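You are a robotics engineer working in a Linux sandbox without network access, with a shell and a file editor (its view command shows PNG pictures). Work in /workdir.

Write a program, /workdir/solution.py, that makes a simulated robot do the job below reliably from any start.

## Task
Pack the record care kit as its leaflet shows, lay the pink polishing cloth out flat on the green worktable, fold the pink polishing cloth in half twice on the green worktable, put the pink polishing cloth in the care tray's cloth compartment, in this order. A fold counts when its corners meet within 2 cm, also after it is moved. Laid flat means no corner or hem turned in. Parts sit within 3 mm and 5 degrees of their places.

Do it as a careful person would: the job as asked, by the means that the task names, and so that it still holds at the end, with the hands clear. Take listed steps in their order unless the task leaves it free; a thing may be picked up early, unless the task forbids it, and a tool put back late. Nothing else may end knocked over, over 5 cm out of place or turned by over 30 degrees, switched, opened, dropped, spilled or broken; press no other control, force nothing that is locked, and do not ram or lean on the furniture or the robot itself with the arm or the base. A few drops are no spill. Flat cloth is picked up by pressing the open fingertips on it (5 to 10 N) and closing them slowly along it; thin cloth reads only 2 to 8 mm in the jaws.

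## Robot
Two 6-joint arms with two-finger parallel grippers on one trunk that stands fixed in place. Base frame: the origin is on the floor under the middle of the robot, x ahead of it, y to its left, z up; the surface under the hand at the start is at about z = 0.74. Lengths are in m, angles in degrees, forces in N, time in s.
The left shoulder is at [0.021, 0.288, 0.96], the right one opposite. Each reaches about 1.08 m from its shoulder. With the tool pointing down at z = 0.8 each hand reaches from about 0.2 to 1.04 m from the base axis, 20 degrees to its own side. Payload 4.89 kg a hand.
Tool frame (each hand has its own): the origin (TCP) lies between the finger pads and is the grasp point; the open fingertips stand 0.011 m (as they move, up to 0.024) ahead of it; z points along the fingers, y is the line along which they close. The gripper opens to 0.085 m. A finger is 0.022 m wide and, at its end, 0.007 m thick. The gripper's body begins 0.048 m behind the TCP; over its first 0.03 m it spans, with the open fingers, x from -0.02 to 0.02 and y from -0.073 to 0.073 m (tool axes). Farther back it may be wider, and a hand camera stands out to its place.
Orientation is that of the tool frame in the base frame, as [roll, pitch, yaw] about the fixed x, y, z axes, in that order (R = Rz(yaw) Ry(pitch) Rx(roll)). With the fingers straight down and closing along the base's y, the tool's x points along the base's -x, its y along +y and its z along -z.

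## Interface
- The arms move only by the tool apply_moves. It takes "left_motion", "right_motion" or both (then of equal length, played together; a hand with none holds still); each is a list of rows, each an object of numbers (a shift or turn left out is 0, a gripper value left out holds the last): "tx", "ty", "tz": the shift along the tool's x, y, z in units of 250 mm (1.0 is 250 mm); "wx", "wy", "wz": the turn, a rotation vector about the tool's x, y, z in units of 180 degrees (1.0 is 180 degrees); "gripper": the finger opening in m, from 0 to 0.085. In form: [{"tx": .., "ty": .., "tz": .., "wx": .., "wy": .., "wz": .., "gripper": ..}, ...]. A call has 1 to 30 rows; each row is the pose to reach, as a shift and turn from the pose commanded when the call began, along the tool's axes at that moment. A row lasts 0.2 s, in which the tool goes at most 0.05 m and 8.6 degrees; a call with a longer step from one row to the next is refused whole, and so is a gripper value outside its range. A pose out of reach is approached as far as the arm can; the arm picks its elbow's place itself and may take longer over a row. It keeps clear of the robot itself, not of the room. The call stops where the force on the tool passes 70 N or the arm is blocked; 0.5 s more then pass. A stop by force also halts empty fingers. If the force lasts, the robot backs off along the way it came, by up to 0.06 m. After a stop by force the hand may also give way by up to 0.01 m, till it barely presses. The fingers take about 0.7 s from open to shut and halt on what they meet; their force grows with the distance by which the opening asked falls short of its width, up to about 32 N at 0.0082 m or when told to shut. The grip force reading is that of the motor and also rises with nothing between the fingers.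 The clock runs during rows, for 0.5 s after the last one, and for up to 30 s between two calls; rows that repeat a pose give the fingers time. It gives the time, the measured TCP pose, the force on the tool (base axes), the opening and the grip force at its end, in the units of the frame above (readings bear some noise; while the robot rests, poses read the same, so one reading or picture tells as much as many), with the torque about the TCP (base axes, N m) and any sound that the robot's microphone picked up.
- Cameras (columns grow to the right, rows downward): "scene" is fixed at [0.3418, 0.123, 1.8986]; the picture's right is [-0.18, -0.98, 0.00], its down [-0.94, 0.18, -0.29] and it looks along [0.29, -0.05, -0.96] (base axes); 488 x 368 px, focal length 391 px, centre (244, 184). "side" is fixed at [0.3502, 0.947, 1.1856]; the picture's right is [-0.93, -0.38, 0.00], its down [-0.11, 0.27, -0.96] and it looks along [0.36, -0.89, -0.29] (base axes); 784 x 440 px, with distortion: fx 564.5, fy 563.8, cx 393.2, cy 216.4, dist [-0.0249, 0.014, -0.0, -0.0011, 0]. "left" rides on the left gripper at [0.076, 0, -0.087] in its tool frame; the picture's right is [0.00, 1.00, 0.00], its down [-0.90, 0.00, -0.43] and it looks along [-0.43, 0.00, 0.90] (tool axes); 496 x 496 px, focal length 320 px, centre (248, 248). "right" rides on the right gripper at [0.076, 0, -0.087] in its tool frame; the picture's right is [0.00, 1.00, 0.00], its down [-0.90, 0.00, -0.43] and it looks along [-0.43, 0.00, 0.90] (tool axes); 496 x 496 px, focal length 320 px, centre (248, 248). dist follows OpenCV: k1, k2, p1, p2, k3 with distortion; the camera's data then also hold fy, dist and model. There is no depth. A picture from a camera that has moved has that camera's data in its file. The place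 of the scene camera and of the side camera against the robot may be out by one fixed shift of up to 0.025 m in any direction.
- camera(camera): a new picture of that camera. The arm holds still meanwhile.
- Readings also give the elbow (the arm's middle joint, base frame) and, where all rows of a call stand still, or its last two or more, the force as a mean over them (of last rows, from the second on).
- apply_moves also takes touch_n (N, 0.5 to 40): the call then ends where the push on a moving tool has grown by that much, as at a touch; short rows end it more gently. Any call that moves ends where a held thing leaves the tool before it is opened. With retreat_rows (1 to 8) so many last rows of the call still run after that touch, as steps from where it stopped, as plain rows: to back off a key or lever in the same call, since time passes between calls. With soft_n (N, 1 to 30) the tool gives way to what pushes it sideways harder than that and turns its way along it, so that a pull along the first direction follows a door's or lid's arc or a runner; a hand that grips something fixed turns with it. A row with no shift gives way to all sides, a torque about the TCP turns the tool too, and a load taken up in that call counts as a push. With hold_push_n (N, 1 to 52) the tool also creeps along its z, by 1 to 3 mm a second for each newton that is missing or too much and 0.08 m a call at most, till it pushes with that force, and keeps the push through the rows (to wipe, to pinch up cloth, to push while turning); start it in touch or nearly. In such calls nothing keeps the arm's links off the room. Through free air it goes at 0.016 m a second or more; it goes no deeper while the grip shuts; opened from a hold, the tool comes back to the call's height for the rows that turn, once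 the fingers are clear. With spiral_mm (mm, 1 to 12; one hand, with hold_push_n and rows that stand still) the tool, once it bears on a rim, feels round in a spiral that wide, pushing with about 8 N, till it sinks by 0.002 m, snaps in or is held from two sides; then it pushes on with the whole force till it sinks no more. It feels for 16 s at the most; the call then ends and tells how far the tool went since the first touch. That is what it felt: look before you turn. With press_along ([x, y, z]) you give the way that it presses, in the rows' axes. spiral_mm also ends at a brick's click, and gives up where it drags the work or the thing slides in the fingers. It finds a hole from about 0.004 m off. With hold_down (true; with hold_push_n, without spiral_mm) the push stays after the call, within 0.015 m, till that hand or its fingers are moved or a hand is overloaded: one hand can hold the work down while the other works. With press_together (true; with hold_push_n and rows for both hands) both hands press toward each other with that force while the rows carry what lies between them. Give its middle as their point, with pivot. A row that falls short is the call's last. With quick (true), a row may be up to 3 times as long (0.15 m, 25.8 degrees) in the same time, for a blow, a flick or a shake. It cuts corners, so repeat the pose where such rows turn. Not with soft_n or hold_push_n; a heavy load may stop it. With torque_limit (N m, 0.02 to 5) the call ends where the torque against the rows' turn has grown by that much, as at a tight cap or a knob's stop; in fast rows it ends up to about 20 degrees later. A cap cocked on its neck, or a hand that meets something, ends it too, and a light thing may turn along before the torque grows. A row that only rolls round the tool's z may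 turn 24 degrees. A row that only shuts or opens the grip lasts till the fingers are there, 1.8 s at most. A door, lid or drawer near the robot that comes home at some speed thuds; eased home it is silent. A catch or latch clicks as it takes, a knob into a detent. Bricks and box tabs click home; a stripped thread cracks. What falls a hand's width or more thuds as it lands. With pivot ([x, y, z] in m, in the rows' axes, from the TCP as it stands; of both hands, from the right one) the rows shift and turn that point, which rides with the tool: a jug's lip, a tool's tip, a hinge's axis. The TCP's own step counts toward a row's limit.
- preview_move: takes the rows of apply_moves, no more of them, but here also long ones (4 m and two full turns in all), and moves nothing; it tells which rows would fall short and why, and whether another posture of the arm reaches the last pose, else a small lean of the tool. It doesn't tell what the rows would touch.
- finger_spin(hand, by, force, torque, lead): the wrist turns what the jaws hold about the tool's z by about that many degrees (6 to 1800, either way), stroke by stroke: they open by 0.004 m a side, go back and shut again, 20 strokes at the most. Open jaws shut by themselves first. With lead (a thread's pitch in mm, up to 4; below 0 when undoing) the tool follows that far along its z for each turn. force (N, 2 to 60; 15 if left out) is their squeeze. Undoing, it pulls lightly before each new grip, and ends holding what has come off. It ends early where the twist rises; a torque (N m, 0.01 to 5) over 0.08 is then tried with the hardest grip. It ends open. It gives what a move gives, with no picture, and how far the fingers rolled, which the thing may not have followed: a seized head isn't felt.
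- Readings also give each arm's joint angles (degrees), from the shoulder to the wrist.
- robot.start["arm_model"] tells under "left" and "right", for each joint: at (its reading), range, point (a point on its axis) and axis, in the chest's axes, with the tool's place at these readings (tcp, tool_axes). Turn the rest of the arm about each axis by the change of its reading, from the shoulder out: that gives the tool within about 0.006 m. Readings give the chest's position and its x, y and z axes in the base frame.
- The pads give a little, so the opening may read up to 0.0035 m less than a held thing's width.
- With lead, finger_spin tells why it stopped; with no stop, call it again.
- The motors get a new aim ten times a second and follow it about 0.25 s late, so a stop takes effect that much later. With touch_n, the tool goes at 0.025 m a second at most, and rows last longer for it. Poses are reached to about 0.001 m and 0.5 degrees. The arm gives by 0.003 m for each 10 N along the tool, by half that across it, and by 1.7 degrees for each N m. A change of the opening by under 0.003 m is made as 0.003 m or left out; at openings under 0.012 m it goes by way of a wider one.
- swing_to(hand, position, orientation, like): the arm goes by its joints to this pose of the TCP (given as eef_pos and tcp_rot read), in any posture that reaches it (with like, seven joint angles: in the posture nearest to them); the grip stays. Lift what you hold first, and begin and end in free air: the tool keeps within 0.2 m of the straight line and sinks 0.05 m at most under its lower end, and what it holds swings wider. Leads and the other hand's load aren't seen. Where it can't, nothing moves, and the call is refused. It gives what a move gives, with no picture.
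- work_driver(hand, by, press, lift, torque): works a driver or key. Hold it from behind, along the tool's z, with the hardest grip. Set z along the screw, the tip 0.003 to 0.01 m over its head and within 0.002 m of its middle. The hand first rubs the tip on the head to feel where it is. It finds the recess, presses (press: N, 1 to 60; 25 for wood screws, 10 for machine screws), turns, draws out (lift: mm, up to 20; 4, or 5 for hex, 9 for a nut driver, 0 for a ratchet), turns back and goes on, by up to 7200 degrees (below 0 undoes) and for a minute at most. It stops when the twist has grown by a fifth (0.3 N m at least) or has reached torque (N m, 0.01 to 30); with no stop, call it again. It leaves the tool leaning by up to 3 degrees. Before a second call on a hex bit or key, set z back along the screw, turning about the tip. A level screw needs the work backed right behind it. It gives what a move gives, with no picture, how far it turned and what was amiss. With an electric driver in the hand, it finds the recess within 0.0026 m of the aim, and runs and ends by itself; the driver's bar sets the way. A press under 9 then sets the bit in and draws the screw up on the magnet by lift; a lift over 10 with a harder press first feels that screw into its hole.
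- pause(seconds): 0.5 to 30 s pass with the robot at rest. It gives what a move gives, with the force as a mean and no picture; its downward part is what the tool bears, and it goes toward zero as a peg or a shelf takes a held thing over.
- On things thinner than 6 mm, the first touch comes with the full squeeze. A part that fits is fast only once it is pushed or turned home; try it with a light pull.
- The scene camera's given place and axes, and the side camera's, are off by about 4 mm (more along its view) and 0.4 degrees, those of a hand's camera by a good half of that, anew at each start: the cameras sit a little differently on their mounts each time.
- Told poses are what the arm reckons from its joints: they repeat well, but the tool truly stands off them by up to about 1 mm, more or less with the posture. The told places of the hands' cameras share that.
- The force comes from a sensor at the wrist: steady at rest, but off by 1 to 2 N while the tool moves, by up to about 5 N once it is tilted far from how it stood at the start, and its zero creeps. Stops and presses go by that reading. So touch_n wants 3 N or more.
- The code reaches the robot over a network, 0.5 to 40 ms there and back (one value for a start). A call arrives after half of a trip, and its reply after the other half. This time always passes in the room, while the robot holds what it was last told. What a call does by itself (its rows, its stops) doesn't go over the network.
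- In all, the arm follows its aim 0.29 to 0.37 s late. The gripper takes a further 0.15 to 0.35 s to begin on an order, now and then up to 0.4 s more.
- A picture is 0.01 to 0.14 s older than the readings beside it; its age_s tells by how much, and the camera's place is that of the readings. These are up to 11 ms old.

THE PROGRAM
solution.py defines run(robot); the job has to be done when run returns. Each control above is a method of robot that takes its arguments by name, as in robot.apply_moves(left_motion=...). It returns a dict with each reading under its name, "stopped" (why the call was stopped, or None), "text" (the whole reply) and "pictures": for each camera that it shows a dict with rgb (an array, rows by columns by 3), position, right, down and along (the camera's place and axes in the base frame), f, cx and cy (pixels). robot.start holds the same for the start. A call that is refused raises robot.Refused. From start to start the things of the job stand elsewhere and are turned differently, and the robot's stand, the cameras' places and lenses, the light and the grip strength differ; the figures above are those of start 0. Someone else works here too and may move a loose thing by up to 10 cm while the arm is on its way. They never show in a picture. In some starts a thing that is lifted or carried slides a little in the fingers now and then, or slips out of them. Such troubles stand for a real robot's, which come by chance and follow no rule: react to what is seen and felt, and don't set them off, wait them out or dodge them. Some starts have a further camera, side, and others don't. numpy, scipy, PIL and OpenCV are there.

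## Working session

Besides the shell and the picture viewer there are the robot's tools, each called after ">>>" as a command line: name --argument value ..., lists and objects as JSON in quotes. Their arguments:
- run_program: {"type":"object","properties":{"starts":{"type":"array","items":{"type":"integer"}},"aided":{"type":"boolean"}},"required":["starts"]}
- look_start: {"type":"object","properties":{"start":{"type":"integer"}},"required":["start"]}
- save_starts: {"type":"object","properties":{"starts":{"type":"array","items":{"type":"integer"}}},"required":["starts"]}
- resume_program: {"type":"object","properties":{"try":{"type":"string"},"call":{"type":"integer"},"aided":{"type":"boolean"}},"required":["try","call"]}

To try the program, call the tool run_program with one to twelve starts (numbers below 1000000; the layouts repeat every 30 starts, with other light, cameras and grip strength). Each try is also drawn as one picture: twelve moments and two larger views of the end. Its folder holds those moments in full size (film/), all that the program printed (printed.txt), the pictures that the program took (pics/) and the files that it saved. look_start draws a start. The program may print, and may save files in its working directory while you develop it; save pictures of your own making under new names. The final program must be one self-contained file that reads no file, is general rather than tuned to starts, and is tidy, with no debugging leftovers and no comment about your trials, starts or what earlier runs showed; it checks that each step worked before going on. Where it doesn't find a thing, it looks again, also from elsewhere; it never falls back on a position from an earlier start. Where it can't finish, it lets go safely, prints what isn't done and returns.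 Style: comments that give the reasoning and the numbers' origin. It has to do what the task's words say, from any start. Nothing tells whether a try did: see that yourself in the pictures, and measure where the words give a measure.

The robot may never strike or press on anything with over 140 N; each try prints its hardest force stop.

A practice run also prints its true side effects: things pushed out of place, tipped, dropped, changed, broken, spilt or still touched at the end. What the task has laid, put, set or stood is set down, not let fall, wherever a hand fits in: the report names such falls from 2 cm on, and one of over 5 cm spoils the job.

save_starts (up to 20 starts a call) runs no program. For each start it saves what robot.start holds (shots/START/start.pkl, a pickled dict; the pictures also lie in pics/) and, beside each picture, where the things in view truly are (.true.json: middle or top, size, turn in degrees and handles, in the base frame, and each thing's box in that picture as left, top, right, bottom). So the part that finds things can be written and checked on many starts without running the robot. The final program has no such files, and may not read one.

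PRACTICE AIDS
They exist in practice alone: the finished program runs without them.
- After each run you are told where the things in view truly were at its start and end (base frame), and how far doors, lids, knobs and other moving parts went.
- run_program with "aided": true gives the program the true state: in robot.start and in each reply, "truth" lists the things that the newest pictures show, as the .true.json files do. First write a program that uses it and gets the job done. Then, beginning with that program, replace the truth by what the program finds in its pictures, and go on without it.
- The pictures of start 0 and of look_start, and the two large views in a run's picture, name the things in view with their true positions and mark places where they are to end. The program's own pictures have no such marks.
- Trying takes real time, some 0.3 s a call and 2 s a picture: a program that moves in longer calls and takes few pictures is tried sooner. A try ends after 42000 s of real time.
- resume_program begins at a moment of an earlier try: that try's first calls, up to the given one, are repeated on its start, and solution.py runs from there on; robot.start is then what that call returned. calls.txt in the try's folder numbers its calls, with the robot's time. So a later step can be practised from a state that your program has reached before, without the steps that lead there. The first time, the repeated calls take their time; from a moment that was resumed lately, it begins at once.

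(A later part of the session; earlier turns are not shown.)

```bash
cd /workdir && cat src/64_flatten.py; cat dev/mock2.py; cat dev/trace.py dev/build.sh; sed -n 1,60p src/20_view.py
```

```text
# ------------------------------------------------------------------------------------------------
# Laying the cloth flat
# ------------------------------------------------------------------------------------------------

# A corner pinch's distance behind the tip, and its opening. Astride the corner, the fingers stand on the
# table and buckle up all that lies between them. On top of it, they gather the upper layer alone.
ASTRIDE, ON_TOP = (0.013, 0.060), (0.028, 0.046)
HANG_Z = TABLE_Z + 0.34             # from here the cloth hangs free, whichever points are held
HEM_APART = CLOTH_SIDE - 0.022       # the fingertips' distance with a hem just straight between them
# The hands' heights and ways as they lay the spread cloth down, one pair a row. They start briskly, so that the
# lower corners swing back before they land and aren't run over; they end slowly, so that the cloth isn't thrown.
SWEEP = ((0.225, 0.085), (0.175, 0.165), (0.125, 0.215), (0.100, 0.242), (0.075, 0.266), (0.050, 0.287),
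         (0.025, 0.304), (0.006, 0.317), (0.006, 0.330))
FLATTEN_ROUNDS = 36

# For each hand its pinches and its final yaw, and the way in which the hands move as they lay the cloth down.
Spread = collections.namedtuple("Spread", "pinches yaws way")


def lies_flat(cloth, share=0.955):
    """Whether the outline has that share of the cloth's area, its sides' length and four square corners.

    Ripples take up to 5 % off the area, a hem turned in by a finger's width 8 %. A corner turned in
    leaves two blunt ones, and hems that are rolled toward a corner make it pointed.
    """
    square = [corner.tip for corner in cloth.corners() if 60 < corner.angle < 110]
    return (cloth.area > share * CLOTH_SIDE ** 2 and cloth.sides().min() > (share - 0.005) * CLOTH_SIDE
            and all(any(dist(tip, point) < 0.008 for tip in square) for point in cloth.quad()))


class Flattener(ClothHands):
    """Opens the cloth by hanging it from two corners and dragging it down onto the table."""

    def __init__(self, bench):
        super().__init__(bench)
        self.tried = []             # places where the hands have just been; other corners go before these
        self.untouched = True       # whether the cloth still lies as it was found
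        self.stuck = False          # whether the last spreading opened the cloth no further

    @property
    def landing(self):
        """Where a corner is drawn to: the spot's corner nearest to the right arm."""
        return self.spot - [0.10, 0.09]

    def worth(self, corner):
        return corner.chance * 0.4 ** sum(dist(corner.tip, point) < 0.04 for point in self.tried)

    def facing(self, corner):
        return unit(self.landing - corner.tip) @ corner.out

    def pairs(self, cloth, corners):
        """Pairs of corners with their worth as the two ends of a hem, best first."""
        rated = []
        for a, b in itertools.combinations(corners, 2):
            apart = dist(a.tip, b.tip) / CLOTH_SIDE
            # A hem in sight is no longer than the cloth's side; hung by a diagonal, the cloth stays doubled.
            fit = 0.04 if apart > 1.06 else apart ** 1.5 * (1.0 if cloth.between(a, b) < 1.07 * CLOTH_SIDE else 0.15)
            if apart > 0.35:
                rated.append((self.worth(a) * self.worth(b) * fit, a, b))
        return sorted(rated, key=lambda entry: -entry[0])

    def pinches_for(self, hand, corner, yaw):
        ways = (ON_TOP, ASTRIDE) if self.stuck and corner.angle > 75 else (ASTRIDE, ON_TOP)
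        fingers = [corner.tip - 0.016 * corner.out + side * left_of(corner.out) for side in (-0.035, 0.035)]
        return self.pinches(hand, yaw, [(corner.tip - depth * corner.out, opening) for depth, opening in ways],
                            ground=max(map(self.ground_at, fingers)))

    def hanging(self, way, apart, yaws, z):
        """Both hands' poses over the end of the spot from which the cloth is laid that way."""
        middle = self.spot + 0.015 * AHEAD - way * (CLOTH_SIDE / 2 + 0.055)
        return {hand: self.reaching(hand, level(middle + SIDES[hand] * apart / 2, z), yaws[hand]) for hand in HANDS}

    def plan_spread(self, cloth, **corners):
        """How to spread the cloth by these two corners, or None if the arms can't take them."""
        across = corners["left"].tip - corners["right"].tip
        apart, heading = np.linalg.norm(across), bearing(across)
        # The wrists meet unless the right hand is well beside the left arm, or far behind the left hand.
        beside = heading - bearing(corners["left"].tip - self.arms.axis["left"])
        if heading > 120 or apart < np.interp(beside, (25, 40, 65), (0.235, 0.20, 0.14), left=1):
            return None
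        # The cloth stays on the side of the hem where it lies now, so that its corners aren't turned over.
        way = AHEAD * np.sign((cloth.points.mean(0) - corners["right"].tip) @ left_of(across))
        pinches, yaws = {}, {}
        for hand, side in SIDES.items():
            corner = corners[hand]
            turn = 90 - heading + wrap(bearing(way + side) - bearing(corner.out) - 90 + heading)
            for yaw in self.yaws_for(hand, corner.tip, bearing(-corner.out), self.spot + CLOTH_SIDE / 2 * side, turn):
                camera_between = toward(yaw) @ unit(across) * side[1] > 0.3
                if not pinches.get(hand) and (apart > 0.21 or not camera_between):
                    pinches[hand], yaws[hand] = self.pinches_for(hand, corner, yaw), yaw + turn
            if not pinches.get(hand) or self.ground_at(corner.tip) > TABLE_Z:
                return None
        return Spread(pinches, yaws, way)

    def spread(self, pinches, yaws, way):
        """Lift two corners, draw them apart till the cloth is taut, and lay it down; tell whether that went well."""
        def apart():
            return dist(*map(self.tip, HANDS))

        taut_z, laid = TABLE_Z + CLOTH_SIDE + 0.03, False
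        if not self.take(**pinches):
            self.tried += [pinches[hand][0].frame[:2, 3] for hand in HANDS if not self.holds(hand)]
        elif self.lift(HANDS, 0.12) and self.arms.move(**self.hanging(way, apart() - 0.01, yaws, HANG_Z)):
            taut = not self.arms.move(step=0.005, options={"touch_n": 3}, **self.hanging(way, HEM_APART, yaws, HANG_Z))
            laid = (self.holds(*HANDS) and self.arms.move(**self.hanging(way, apart() - 0.005 * taut, yaws, taut_z))
                    and self.drape(HANDS, way, SWEEP, step=0.13, turn=20.0, settle=1, options={"quick": True}))
        if laid:
            self.unpinch(HANDS, 0.050)
            self.place, self.tried = self.spot, [self.tip(hand)[:2] for hand in HANDS]
        # If one hand has lost its corner on the way, the other lays the cloth out alone.
        holding = [hand for hand in HANDS if self.holds(hand)]
        if len(holding) == 1 and self.tip(holding[0])[2] > TABLE_Z + 0.05:
            self.let_go(OTHER[holding[0]])
            self.arms.move(**{OTHER[holding[0]]: at_height(self.arms.aim[OTHER[holding[0]]], SAFE_Z + 0.1)})
            self.aside(OTHER[holding[0]])
            self.draw(holding[0], self.yaw(holding[0]), hang=True)
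        else:
            self.let_go(*HANDS)
        return laid

    def slack_way(self, cloth):
        """The direction, toward the spot, of that middle line which ripples have shortened more."""
        way = min(map(cloth.axis, (AHEAD, LEFT)), key=lambda out: (cloth.edge(out) - cloth.edge(-out)) @ out)
        return way if way @ (self.spot - cloth.middle) > 0 else -way

    def smooth(self, cloth, way, length=0.035):
        """Drag the cloth on under the open fingertips, by the middle of the hem that faces that way.

        A hem sags between the hands that hold its ends, and that leaves a ridge behind it.
        """
        out = cloth.axis(way)
        hem = cloth.edge(out) - 0.005 * out
        for hand in sorted(HANDS, key=lambda hand: abs(dist(hem, self.arms.axis[hand]) - 0.65)):
            ends = self.pinches(hand, wrap(bearing(out), 180), [(hem, WIDE_OPEN), (hem + length * out, WIDE_OPEN)])
            if ends and self.approach(**{hand: ends[0]}) and self.set_down(**{hand: ends[0]}):
                self.press([hand], LIGHT_PRESS)
                self.arms.move(step=0.007, options={"sprung": True},
                               **{hand: shifted(self.arms.aim[hand], level(length * out))})
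                self.lift([hand], 0.03)
                return

    def draw(self, hand, yaw, hang):
        """Bring the held corner to the landing with the rest trailing behind, low or after hanging it free."""
        start = self.spot + [0.12, 0.11 if hand == "left" else -0.02] if hang else self.tip(hand)[:2]
        way = unit(self.landing - start)
        path = [shifted(self.arms.aim[hand], 0.06 * UP), self.reaching(hand, level(start, HANG_Z), yaw)] if hang else []
        path += [self.reaching(hand, level(self.landing - back * way, TABLE_Z + z), yaw)
                 for back, z in ((0.03, 0.02), (0.0, 0.006))]
        if self.arms.move(step=0.035, **{hand: path}):
            self.place, self.tried = self.landing - 0.13 * way, [self.landing]
        else:
            self.tried.append(start)
        self.let_go(hand)

    def pull(self, corner):
        """Draw one corner to where the right hand has room for it; tell whether a hand could get at it.

        Dragged outward over the table, the cloth unrolls. A corner that faces elsewhere would be dragged
        over the heap, so then the cloth is hung up and laid down afresh.
        """
        away = self.landing - corner.tip
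        hang = np.linalg.norm(away) < 0.08 or self.facing(corner) < -0.45 or self.ground_at(corner.tip) > TABLE_Z
        turn = wrap(bearing(-AHEAD - LEFT if hang else away) - bearing(corner.out))
        for hand in HANDS:
            for yaw in self.yaws_for(hand, corner.tip, bearing(-corner.out), self.landing, turn):
                pinches = self.pinches_for(hand, corner, yaw)
                if not pinches:
                    continue
                if self.take(**{hand: pinches}):
                    self.draw(hand, yaw + turn, hang)
                else:
                    self.tried.append(corner.tip)
                    self.let_go(hand)
                return True
        return False

    def choose_spread(self, cloth, pulled):
        """The plan for the best pair of corners that the arms can take. After a pull any fair pair will do."""
        pairs = self.pairs(cloth, cloth.corners())
        plans = (self.plan_spread(cloth, left=left, right=right) for worth, a, b in pairs
                 if worth >= (0.15 if pulled else 0.4) * pairs[0][0] for left, right in ((a, b), (b, a)))
        return next(filter(None, plans), None)

    def pull_best(self, cloth):
        """Pull the most promising corner that a hand can get at, or else the middle of a side.

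        A cloth that was let fall lies in pleats along the heap's length; drawn across them, it opens most.
        """
        corners = sorted(cloth.corners(), key=lambda corner: -self.worth(corner) * (1.3 + self.facing(corner)))
        if self.untouched:
            corners, self.untouched = [cloth.prong(self.landing)] + corners, False
        blunt = [Corner(cloth.edge(out), out, 180, 0.0, 0.0) for out in (-AHEAD, LEFT, -LEFT, AHEAD)]
        if not any(map(self.pull, corners + blunt)):
            raise GiveUp("no hand gets at the cloth")

    def lay_flat(self):
        """Work at the cloth till it lies flat, and return its outline."""
        share, misses, last, laid_toward = 0.0, 0, None, None
        for round_number in range(FLATTEN_ROUNDS):
            cloth = self.see()
            # Much handling leaves creases that don't lie down again, so a little more is allowed for them.
            if lies_flat(cloth, np.interp(round_number, (5, 14), (0.955, 0.93))):
                return cloth
            before, share = share, cloth.area / CLOTH_SIDE ** 2
            self.stuck = not self.stuck and share < 1.1 * before < 0.7
            # Hands and fingers need 25 mm of bare table round a corner, so an open cloth is kept off the board.
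            crowding = self.spot[1] - CLOTH_SIDE / 2 - cloth.points[:, 1].min()
            if last == "spread" and share > 0.82 or last == "pull" and share > 0.88:
                self.smooth(cloth, laid_toward if last == "spread" else self.slack_way(cloth))
                last = "smooth"
                continue
            if last != "shift" and share > 0.6 and 0.012 < crowding < 0.07:
                self.smooth(cloth, LEFT, crowding + 0.015)
                last = "shift"
                continue
            # A heap hides its hems, so it is drawn out first; so is a cloth that twice wouldn't be spread.
            pulled = last in ("pull", "shift")
            plan = self.choose_spread(cloth, pulled) if misses < 2 and (pulled or share > 0.45) else None
            if plan is None:
                self.pull_best(cloth)
                misses, last = 0, "pull"
            elif self.spread(*plan):
                misses, last, laid_toward = 0, "spread", plan.way
            else:
                misses, last = misses + 1, "miss"
        raise GiveUp("the cloth could not be laid flat")


"""Dry run of the cloth code on drawn pictures: python dev/mock2.py [start]"""
import sys,os,runpy,numpy as np,cv2
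sys.path.insert(0,'/workdir/dev'); from mock import *
n=int(sys.argv[1]) if len(sys.argv)>1 else 0; r=Robot(n); T={t['name']:t for t in r.truth}; os.makedirs('/tmp/mock',exist_ok=True); os.chdir('/tmp/mock')
G=runpy.run_path('/workdir/solution.py'); G=G['run'].__globals__
tx,ty=T['green worktable']['top'][:2]; C=np.array(T['pink polishing cloth']['own_corners'])[:,:2]
d=G['unit'](C[2]-C[3]); l=G['left_of'](d); a=C[3]; b=C[2]
shape=[np.array([a,a+.07*d-.0*l-.05*l, (a+b)/2-.04*l, b-.05*d-.05*l, b, b-.05*d+.05*l,(a+b)/2+.16*l,a+.05*d+.07*l])]
def cam(s,camera):
    p=dict(s.start['pictures'].get(camera,s.start['pictures']['scene']))
    if camera in s.p:
        R=s.R[camera]; p.update(position=s.p[camera]+R@[.076,0,-.087],right=R[:,1],down=R@[-.903,0,-.43],along=R@[-.43,0,.903])
        V=G['View'](p); im=np.zeros((496,496,3),'u1')+90
        P=V.on_plane(np.dstack(np.meshgrid(np.arange(496),np.arange(496))),.74)
        im[(P[...,0]>tx-.32)&(P[...,0]<tx+.27)&(abs(P[...,1]-ty)<.69)]=(117,136,114); im[(P[...,0]>tx-.29)&(P[...,0]<tx+.06)&(abs(P[...,1]-ty)<.2)]=(168,148,123)
        cv2.fillPoly(im,[V.project(np.insert(shape[0],2,.759 if shape[0][:,1].mean()<ty+.2 else .742,axis=1)).clip(-3000,3000).round().astype('i4')],(135,60,80)); p['rgb']=im
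    return dict(pictures={camera:p},truth=s.truth,stopped=None,text='')
Robot.camera=cam
def ts(self): self.packed=list(G["KIT"]); self.tray=G['pose']([*T['record care tray']['centre'][:2],0],G['spin'](G['UP'],T['record care tray']['yaw']))
G['Bench'].take_stock=ts; G['Bench'].track_tray=lambda s,*a: True
sq=np.array([[-1,-1],[1,-1],[1,1],[-1,1.]])
def after(cls,name,f):
    g=getattr(cls,name)
    def h(self,*a,**k): x=g(self,*a,**k); shape[0]=f(self,*a); return x
    setattr(cls,name,h)
def pulled(s,c,*a):
    a=s.landing; d=G['unit'](C[2]-a); l=G['left_of'](d); b=a+.25*d
    return np.array([a,a+.05*d-.05*l,b-.05*d-.05*l,b,b-.05*d+.05*l,(a+b)/2+.16*l,a+.05*d+.05*l])
F=G['Folder']; R=lambda a:G['spin'](G['UP'],a)[:2,:2].T; W=[0]
def wiped(s,*a): W[0]+=1; return s.spot+sq*([.118,.122] if W[0]<4 else .128)
after(F,'pull',pulled); after(F,'smooth',wiped); after(F,'spread',wiped); after(F,'fold_once',lambda s,*a:s.place+(sq*[.128,.064])@R(15)); after(F,'stow',lambda s,*a:s.place+sq*.064); after(F,'fold_twice',lambda s,*a:s.place+sq*.064@R(15))
ST=[]; pl=G['Arms'].play
def play(self,tracks,*a,**k):
    for h,t in tracks.items():
        m=max(self.stretch(h,f) for f in t); ST.append(round(m,3))
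        if m>.99: G['log']('OVERSTRETCH',h,m)
    return pl(self,tracks,*a,**k)
G['Arms'].play=play
os.environ['NOPACK']='1'; G['run'](r); print(n,'sim time',round(r.t),'max stretch',max(ST))

def _short(x):
    if isinstance(x, Part): return x.name
    if isinstance(x, np.ndarray): return ('T%s/%.0f' % (x[:3, 3].round(4), angle_between(x[:3, 2], UP))) if x.shape == (4, 4) else str(x.round(3)) if x.size < 9 else 'arr'
    if isinstance(x, (tuple, list)): return '(' + ','.join(map(_short, x[:6])) + ')'
    if isinstance(x, dict): return '{' + ','.join(_short(k) for k in x) + '}'
    if isinstance(x, (float, np.floating)): return '%.4g' % x
    if isinstance(x, (bool, np.bool_, int, str, type(None), np.integer)): return str(x)
    return '.'
SPY = []
def trace(owner, *names, enter=False):
    for name in names:
        def wrap_(f, name=name):
            def g(*a, **k):
                args = ','.join(s for s in map(_short, a) if s != '.')
                if enter:
                    log('>', name, args)
                    if SPY: old, SPY[0].tag = SPY[0].tag, name + ':' + args[:24]
                r = f(*a, **k)
                if enter and SPY: SPY[0].tag = old
                log('<', name, args[:40] if enter else args[:120], '->', _short(r)); return r
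            return g
        if owner is None: globals()[name] = wrap_(globals()[name])
        else: setattr(owner, name, wrap_(getattr(owner, name)))
TN = dict(zip([p.name for p in KIT], ['green bubble level', 'walnut record brush', 'purple stylus gel pot', 'black stylus scale', 'silver record weight', 'red stylus box', 'yellow stylus brush', 'orange cleaner bottle', 'blue cleaner bottle', 'brass spindle adapter']))
def report_parts():
    t = TRUTH.get('record care tray')
    if not t: return
    T = pose([*t['centre'][:2], 0], spin(UP, t['yaw'])); bad = []
    for p in KIT:
        q = TRUTH.get(TN[p.name])
        if q and (dist(p.middle(T @ p.pocket), q['centre']) > 0.003 or q['tilt'] > 4): bad.append((p.name, q['centre'], q['tilt']))
    log('RESULT parts not seated:', bad)
#!/bin/bash
cd /workdir; cat $(ls src/*.py | grep -v 90_run) dev/shim.py dev/trace.py "$@" > solution.py
# ------------------------------------------------------------------------------------------------
# Pictures
# ------------------------------------------------------------------------------------------------

GAMMA = 2.2
TABLE_Z = 0.740
BOARD_Z = 0.749                     # the work board under the tray is 9 mm thick
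CAMERA_IN_TOOL = pose([0.076, 0.0, -0.087],
                      np.column_stack([[0, 1, 0], unit([-0.903, 0, -0.43]), unit([-0.43, 0, 0.903])]))


def hand_blocks(opening):
    """The gripper as convex blocks in its tool frame, each given by its eight corners.

    Pad and body sizes are those of the data sheet; the links between them thicken outward.
    """
    half, tip = opening / 2, fingertip(opening)
    knuckle = max(half + 0.031, 0.064)
    stations = [(tip, 0.011, half, half + 0.007), (tip - 0.018, 0.011, half, half + 0.009),
                (tip - 0.040, 0.015, half, half + 0.020), (-0.048, 0.020, 0.004, knuckle)]
    blocks = [[(x * width, side * y, z) for z, width, inner, outer in pair for x in (-1, 1) for y in (inner, outer)]
              for side in (-1, 1) for pair in zip(stations, stations[1:])]
    for xs, y, zs in (((-0.020, 0.020), knuckle, (-0.048, -0.078)), ((-0.040, 0.040), 0.060, (-0.078, -0.16))):
        blocks.append([(x, side * y, z) for z in zs for x in xs for side in (-1, 1)])
    return np.array(blocks)


class View:
    """A picture with its camera. `mount` corrects the told place of a hand camera."""

    def __init__(self, picture, mount=np.eye(4), opening=None):
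        self.rgb = picture["rgb"].astype(np.float32)
        self.told = pose(picture["position"], np.column_stack([picture[k] for k in ("right", "down", "along")]))
        self.told[:3, :3] = Rotation.from_matrix(self.told[:3, :3]).as_matrix()
        self.frame = self.told @ mount
        self.focal = picture["f"]
        self.centre = np.array([picture["cx"], picture["cy"]]) - 0.5
        self.clear = np.ones(self.rgb.shape[:2], np.float32)
        if opening is not None:
            for block in hand_blocks(opening)[:-1]:
                self.hide(apply(self.told @ inverse(CAMERA_IN_TOOL), block), margin=9)
        self.smooth = cv2.GaussianBlur(self.rgb, (0, 0), 1.0)
        self.light = cv2.GaussianBlur((self.rgb / 255) ** GAMMA, (0, 0), 0.8)
        self.code = ((self.smooth.astype(np.int32) >> 2) @ [4096, 64, 1]).astype(np.int32)

    def odds(self, name):
        return ODDS[self.code, COLOUR_NAMES.index(name)]

    def odds_at(self, pixels, colours):
        """The odds of these colours (by index) at these pixels; zero where the view is blocked."""
        column, row = np.moveaxis(np.clip(np.rint(pixels).astype(int), 0, len(self.code) - 1), -1, 0)
        return ODDS[self.code[row, column], colours] * self.sees(pixels)

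    def grain(self):
        """Edge directions as doubled-angle vectors, of length 1 on a clear edge: sharp, and spread out."""
        across, down = (cv2.Sobel(self.smooth, -1, *order) / 8 for order in ((1, 0), (0, 1)))
        field = np.dstack([(across ** 2 - down ** 2).mean(2), (2 * across * down).mean(2)])
        strength = np.linalg.norm(field, axis=2, keepdims=True)
        field /= strength + 0.5 * cv2.GaussianBlur(strength, (0, 0), 3.0)[..., None] + 3.0 ** 2
```

```bash
cd /workdir && cat dev/shim.py | head -70; cat dev/zz.py dev/cq.py; grep -nE "^>|^<|pic |CLOTH see" runs/054_start253/log.txt | cut -c1-130 | head -70; grep -E "real" runs/054_start253/log.txt | awk 'NR%12==0' | cut -c1-80 | head -30
```

```text
# ---- development shim (not part of the final program)
import time as _time, pickle as _pickle, os as _os
np.set_printoptions(precision=4, suppress=True, linewidth=220)
_log = open('log.txt', 'w', buffering=1)
def log(*a): print(*a, file=_log)
TRUTH = {}
class Spy:
    """Wraps the robot: logs calls, keeps the truth, saves pictures with their data."""
    def __init__(s, robot):
        s._r = robot; s.Refused = robot.Refused; s.n = 0; s.t0 = _time.time(); s.tag = ''
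        s.start = dict(robot.start); s.note(robot.start); s.last = s.start; s.calls = 0
        if 'left_eef_pos' not in s.start:
            s.start.update(robot.pause(seconds=0.5))
        if 'arm_model' not in s.start:
            s.start['arm_model'] = {'left': {'point': [[0.06, 0.42, 0]]}, 'right': {'point': [[0.06, -0.42, 0]]}}
        s.meta = []
    def note(s, r):
        for t in r.get('truth', []) or []: TRUTH[t['name']] = t
    def camera(s, camera):
        r = s._r.camera(camera=camera); s.note(r); s.calls += 1
        p = r['pictures'][camera]; s.n += 1
        _pickle.dump(dict(pic={k: (cv2.imencode('.png', v)[1] if k == 'rgb' else v) for k, v in p.items()}, camera=camera, truth=r.get('truth'), all=dict(TRUTH), tag=s.tag,
                          last={k: v for k, v in s.last.items() if k not in ('pictures', 'truth', 'text')}), open('v%03d.pkl' % s.n, 'wb'))
        log(' [%d] pic v%03d' % (s.calls, s.n), camera, s.tag)
        return r
    def preview_move(s, **kw):
        r = s._r.preview_move(**kw); s.calls += 1
        if any('fall short' in k for k in r): log(' [%d] preview' % s.calls, r['text'].replace('\n', ' | ')[:300])
        return r
    def __getattr__(s, name):
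        f = getattr(s._r, name)
        def call(**kw):
            t0 = _time.time(); r = f(**kw); s.last = r; s.calls += 1
            hs = [h for h in HANDS if h + '_motion' in kw] or HANDS
            n = len(kw.get(hs[0] + '_motion', []))
            log(' [%d]' % s.calls, name[:5], n, {k: v for k, v in kw.items() if 'motion' not in k} or '', 'real %.0f/%.0f' % (_time.time() - t0, _time.time() - s.t0), 't', r.get('time'), r['stopped'] or '',
                *[(h[0], r[h + '_eef_pos'], r[h + '_tcp_rot'], r[h + '_ft_force'], r[h + '_finger_gap']) for h in hs],
                *[l for l in r['text'].split('\n') if not l.startswith(('time', 'left', 'right', 'chest', 'truth'))])
            return r
        return call
import sys; from util import *; from zs import crop; from scipy import ndimage
# zz.py cols h scale RUN:n,..  tight zoom on the pink
cols,h,sc=int(sys.argv[1]),int(sys.argv[2]),float(sys.argv[3]); ims=[];lab=[]
for a in sys.argv[4:]:
    run,ns=a.split(':')
    for n in ns.split(','):
        d=load(f'/workdir/runs/{run}/v{int(n):03d}.pkl'); im=d['pic']['rgb']; H,W=im.shape[:2]
        r,g,b=np.moveaxis(im.astype(float)+10,-1,0); m=ndimage.binary_opening((r>1.35*g)&(b>g)&(r>1.15*b),iterations=2); lb,k=ndimage.label(m)
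        y,x=map(int,ndimage.center_of_mass(lb==np.bincount(lb.ravel())[1:].argmax()+1)) if k else (H//2,W//2)
        y=np.clip(y,h,H-h); x=np.clip(x,h,W-h); ims.append(cv2.resize((255*(im[y-h:y+h,x-h:x+h]/255.)**0.8).astype('u1'),None,fx=sc,fy=sc,interpolation=cv2.INTER_CUBIC)); lab.append(f'{run[4:]} v{n}')
sheet(ims,cols,labels=lab)
"""cq.py cols RUN#k ... : chosen 'see' results, straightened and with stretched contrast"""
import sys; from cs import *
ims=[];lab=[]
for a in sys.argv[2:]:
    run,ks=a.split('#'); S=sees(run)
    for k in ks.split(','):
        e=S[int(k)]; im=top(e,float(__import__("os").environ.get("SIZE",.32)),float(__import__("os").environ.get("CELL",.00105)))[0]; ims.append((255*np.clip((im/255.-.1)*1.35,0,1)).astype('u1')); lab.append(f"{run[9:]}#{k} {e['open']}")
sheet(ims,int(sys.argv[1]),labels=lab)
3: [3] pic v001 right 
5: [5] pic v002 right 
7: [7] pic v003 right 
9: [9] pic v004 right 
11: [11] pic v005 right 
13: [13] pic v006 right 
15: [15] pic v007 right 
17: [18] pic v008 right 
22: [23] pic v009 right 
27: [28] pic v010 right 
29: [30] pic v011 right 
31: [33] pic v012 right 
36: [38] pic v013 right 
41: [43] pic v014 right 
44: [46] pic v015 left 
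46: [48] pic v016 left 
48: [50] pic v017 left 
51:> lay_flat 
53: [52] pic v018 left lay_flat:
54:CLOTH see 685,404,1 703,303,1 764,221,1 580,271,1 open 0.33 top 59 d 103 102 191 169 x 199 127
56:> pull ([0.581 0.272],[-0.994  0.105],99.4,0.7204,0.695)
63:< take  -> True
64:> draw left,64.57,False
66: [59] pic v019 scene draw:left,64.57,False
70:< draw left,64.57,False -> None
71:< pull ([0.581 0.272],[-0.994  0.105],99.4,0.72 -> True
75: [65] pic v020 right lay_flat:
76:CLOTH see 412,287,2 661,330,1 712,88,1 467,44,1 open 0.96 top 13 d 253 247 249 249 x 360 346
78:> smooth [0.985 0.173]
87:< smooth [0.985 0.173] -> None
91: [77] pic v021 right lay_flat:
92:CLOTH see 443,298,2 693,334,1 743,92,1 492,48,1 open 0.99 top 7 d 253 247 255 255 x 364 350
94:< lay_flat  -> .
95:> fold_once 
103:< take  -> True
105: [85] pic v022 side fold_once:
109:< drape (left,right),[ 0.259 -0.966],((0.113,0),(0.1023,0.03344),(0.0916,0.06336),(0.0809,0.08976),(0.0702,0.1126),(0.0595,0.1
110: [87] pic v023 scene fold_once:
114:< fold_once  -> None
118: [93] pic v024 right 
119:CLOTH see 690,245,4 679,238,2 435,175,1 441,178,2 open 0.52 top 13 d 13 252 7 258 x 264 245
121:> fold_twice 
132: [104] pic v025 left fold_twice:
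135:< take  -> True
137: [106] pic v026 side fold_twice:
141:< drape (left,right),[-0.97  -0.243],((0.113,0),(0.1023,0.04294),(0.0916,0.08136),(0.0809,0.1153),(0.0702,0.1446),(0.0595,0.16
142: [108] pic v027 scene fold_twice:
146:< fold_twice  -> None
150: [114] pic v028 right 
151:CLOTH see 604,218,1 636,184,7 635,192,1 596,218,1 open 0.29 top 30 d 47 10 47 8 x 40 53
153:> lay_flat 
155: [116] pic v029 right lay_flat:
156:CLOTH see 604,218,1 636,184,7 635,192,1 596,218,1 open 0.29 top 30 d 47 10 47 8 x 40 53
158:> pull ([0.508 0.066],[-0.523 -0.852],94.78,0.5553,0.119)
166:< take  -> True
167:> draw left,45,True
169: [124] pic v030 scene draw:left,45,True
173:< draw left,45,True -> None
174:< pull ([0.508 0.066],[-0.523 -0.852],94.78,0.5 -> True
178: [130] pic v031 right lay_flat:
179:CLOTH see 610,160,11 617,101,6 605,165,1 549,182,4 open 0.25 top 41 d 60 65 59 65 x 12 106
181:> spread {left,right},{left,right},[1. 0.]
189:< take  -> True
194: [141] pic v032 side spread:{left,right},{left,right
198:< drape (left,right),[1. 0.],((0.225,0.085),(0.175,0.165),(0.125,0.215),(0.1,0.242),(0.075,0.266),(0.05,0.287)) -> True
200: [144] pic v033 scene spread:{left,right},{left,right
204:< spread {left,right},{left,right},[1. 0.] -> True
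208: [150] pic v034 right lay_flat:
209:CLOTH see 735,232,16 743,192,1 755,213,15 614,96,9 open 0.24 top 45 d 43 28 183 182 x 28 161
211:> pull ([0.613 0.096],[-0.984  0.176],92.17,0.4016,0.194)
 [21] apply 1  real 10/116 t 32.3  ('r', [0.3905, -0.1059, 0.7919], [-180.0, -0.
 [39] apply 3  real 6/203 t 57.8  ('r', [0.6846, -0.3052, 0.8344], [-179.9, -0.1
 [56] apply 8 {'hold_push_n': 7.0} real 62/321 t 84.9  ('l', [0.5941, 0.2704, 0.
 [70] apply 3  real 9/422 t 106.5  ('l', [0.6827, 0.2124, 0.7524], [-180.0, 0.0,
 [83] apply 2  real 13/578 t 133.6  ('l', [0.5674, 0.3089, 0.7727], [-179.8, 0.0
 [98] apply 3  real 13/728 t 158.4  ('l', [0.5653, 0.2104, 0.7641], [179.9, 9.1,
 [113] apply 8 {'quick': True} real 5/1022 t 187.2  ('r', [0.6115, 0.1465, 0.979
 [128] apply 9 {'quick': True} real 5/1160 t 213.5  ('l', [0.4213, 0.6199, 1.019
 [142] apply 10 {'quick': True} real 52/1440 t 238.0  ('l', [0.7427, 0.2076, 0.7
 [156] apply 2  real 20/1597 t 265.0  ('l', [0.6263, 0.0926, 0.7713], [179.9, 0.
 [170] apply 8 {'hold_push_n': 7.0} real 164/1873 t 292.6  ('l', [0.6003, 0.1818
 [184] apply 14 {'quick': True} real 11/2136 t 314.6  ('r', [0.562, 0.1086, 1.04
 [198] apply 7 {'quick': True} real 8/2344 t 343.1  ('r', [0.6518, 0.0359, 1.038
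```

```bash
cd /workdir && grep -nE "pic |PINCH|OUT" runs/038_start8/log.txt | cut -c1-170 | head -30; ls runs/038_start8/pics | head -30
```

```text
1: [1] pic v001 scene 
3: [2] pic v001 right 
5:  OUT sides [250. 257. 251. 250.] span 253 257 area 0.971 True 471,353:0.74*0 720,334:0.66*1 451,98:0.64*3 700,86:0.36*2
13:  PINCH l 594,332 g36 lean0 -> 2.9; r 577,99 g36 lean0 -> 2.3;
16: [10] pic v002 scene fold_once:
21: [12] pic v003 side fold_once:
22: [13] pic v004 left fold_once:
23: [14] pic v005 right fold_once:
25: [15] pic v006 scene fold_once:
29: [18] pic v007 side fold_once:
35: [22] pic v008 right 
37:  OUT sides [128. 259. 127. 258.] span 260 133 area 0.514 True 690,285:0.60*0 439,217:0.51*2 472,94:0.49- 722,161:0.40-
46:  PINCH l 451,211 g60 lean0 -> 2.3;
56:  PINCH r 479,106 g60 lean0 -> 0.0;
62:  PINCH r 481,110 g66 lean0 -> 0.0;
64: [42] pic v009 side fold_twice:
66: [43] pic v010 side fold_twice:
67: [44] pic v011 left fold_twice:
68: [45] pic v012 right fold_twice:
70: [46] pic v013 scene fold_twice:
74: [49] pic v014 side fold_twice:
80: [53] pic v015 right 
82:  OUT sides [126. 254. 120. 260.] span 260 131 area 0.500 True 464,101:0.69- 684,285:0.61*0 437,215:0.60*2 717,162:0.59-
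91:  PINCH l 450,212 g60 lean0 -> 2.9;
100:  PINCH r 472,113 g60 lean0 -> 1.6;
103: [68] pic v016 side stow:
106: [70] pic v017 side stow:
107: [71] pic v018 left stow:
108: [72] pic v019 right stow:
110: [73] pic v020 scene stow:
257_right.json
257_right.png
258_scene.json
258_scene.png
260_right.json
260_right.png
269_scene.json
269_scene.png
271_side.json
271_side.png
272_left.json
272_left.png
273_right.json
273_right.png
274_scene.json
274_scene.png
277_side.json
277_side.png
281_right.json
281_right.png
303_side.json
303_side.png
304_side.json
304_side.png
305_left.json
305_left.png
306_right.json
306_right.png
307_scene.json
307_scene.png
```

```bash
cd /workdir/dev && python zz.py 4 150 1.3 038_start8:8,9,11,12,15,16,17 054_start253:24; sed -n 47,62p ../runs/038_start8/log.txt | cut -c1-260
```

```text
< take  -> True
 [29] apply 4  real 11/350 t 377.5  ('l', [0.4481, 0.2223, 0.7747], [-159.7, 19.5, 153.4], [-0.3, 0.5, 0.1], 0.0023)
 [30] apply 7 {'quick': True} real 16/366 t 379.6  ('r', [0.4789, 0.1061, 0.8879], [179.9, 0.0, -119.8], [-0.4, -0.4, 0.4], 0.0605)
 [31] apply 5  real 11/377 t 381.3  ('r', [0.4791, 0.1062, 0.7884], [179.9, 0.0, -119.8], [-0.1, 0.3, 0.1], 0.0605)
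 [32] apply 4  real 9/386 t 382.8  ('r', [0.4794, 0.1053, 0.7606], [179.9, 0.0, -119.8], [-0.2, -0.2, 0.4], 0.0605)
 [33] apply 8 {'hold_push_n': 7.0} real 15/401 t 385.1 stopped in row 4 (right hand): the held thing left the tool; the commanded pose is now the measured one ('r', [0.4795, 0.106, 0.7615], [-180.0, 0.0, -119.9], [0.6, 0.1, 1.3], 0.0468) stopped in row 4 (righ
 [34] apply 8 {'hold_push_n': 7.0} real 15/417 t 387.4 stopped in row 5 (right hand): the held thing left the tool; the commanded pose is now the measured one ('r', [0.4801, 0.106, 0.7637], [-180.0, 0.0, -119.8], [0.1, 0.0, 1.4], 0.0281) stopped in row 5 (righ
 [35] apply 8 {'hold_push_n': 7.0} real 54/471 t 395.3  ('r', [0.4799, 0.1061, 0.7639], [-180.0, 0.0, -119.8], [-0.3, -0.1, 6.5], 0.0)
 [36] apply 2  real 8/479 t 396.4  ('r', [0.4798, 0.1063, 0.7718], [-180.0, 0.0, -119.8], [-0.2, 0.3, 0.0], 0.0)
  PINCH r 479,106 g60 lean0 -> 0.0;
 [37] apply 3  real 9/488 t 397.6  ('r', [0.4814, 0.1103, 0.786], [-180.0, 0.0, -119.8], [-0.1, -0.3, 0.2], 0.0664)
 [38] apply 4  real 10/498 t 399.1  ('r', [0.481, 0.1102, 0.7587], [-180.0, 0.0, -119.8], [0.0, 0.0, 0.6], 0.0664)
 [39] apply 8 {'hold_push_n': 7.0} real 16/514 t 401.2 stopped in row 4 (right hand): the held thing left the tool; the commanded pose is now the measured one ('r', [0.4822, 0.1108, 0.7606], [-180.0, 0.0, -119.8], [-0.3, 0.2, 1.2], 0.0517) stopped in row 4 (ri
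 [40] apply 8 {'hold_push_n': 7.0} real 40/555 t 405.7  ('r', [0.4821, 0.111, 0.7638], [-180.0, 0.0, -119.8], [-0.5, -0.5, 6.2], 0.0)
 [41] apply 2  real 9/563 t 406.8  ('r', [0.4817, 0.1105, 0.7715], [-180.0, 0.0, -119.8], [0.2, 0.1, -0.1], 0.0)
  PINCH r 481,110 g66 lean0 -> 0.0;
```

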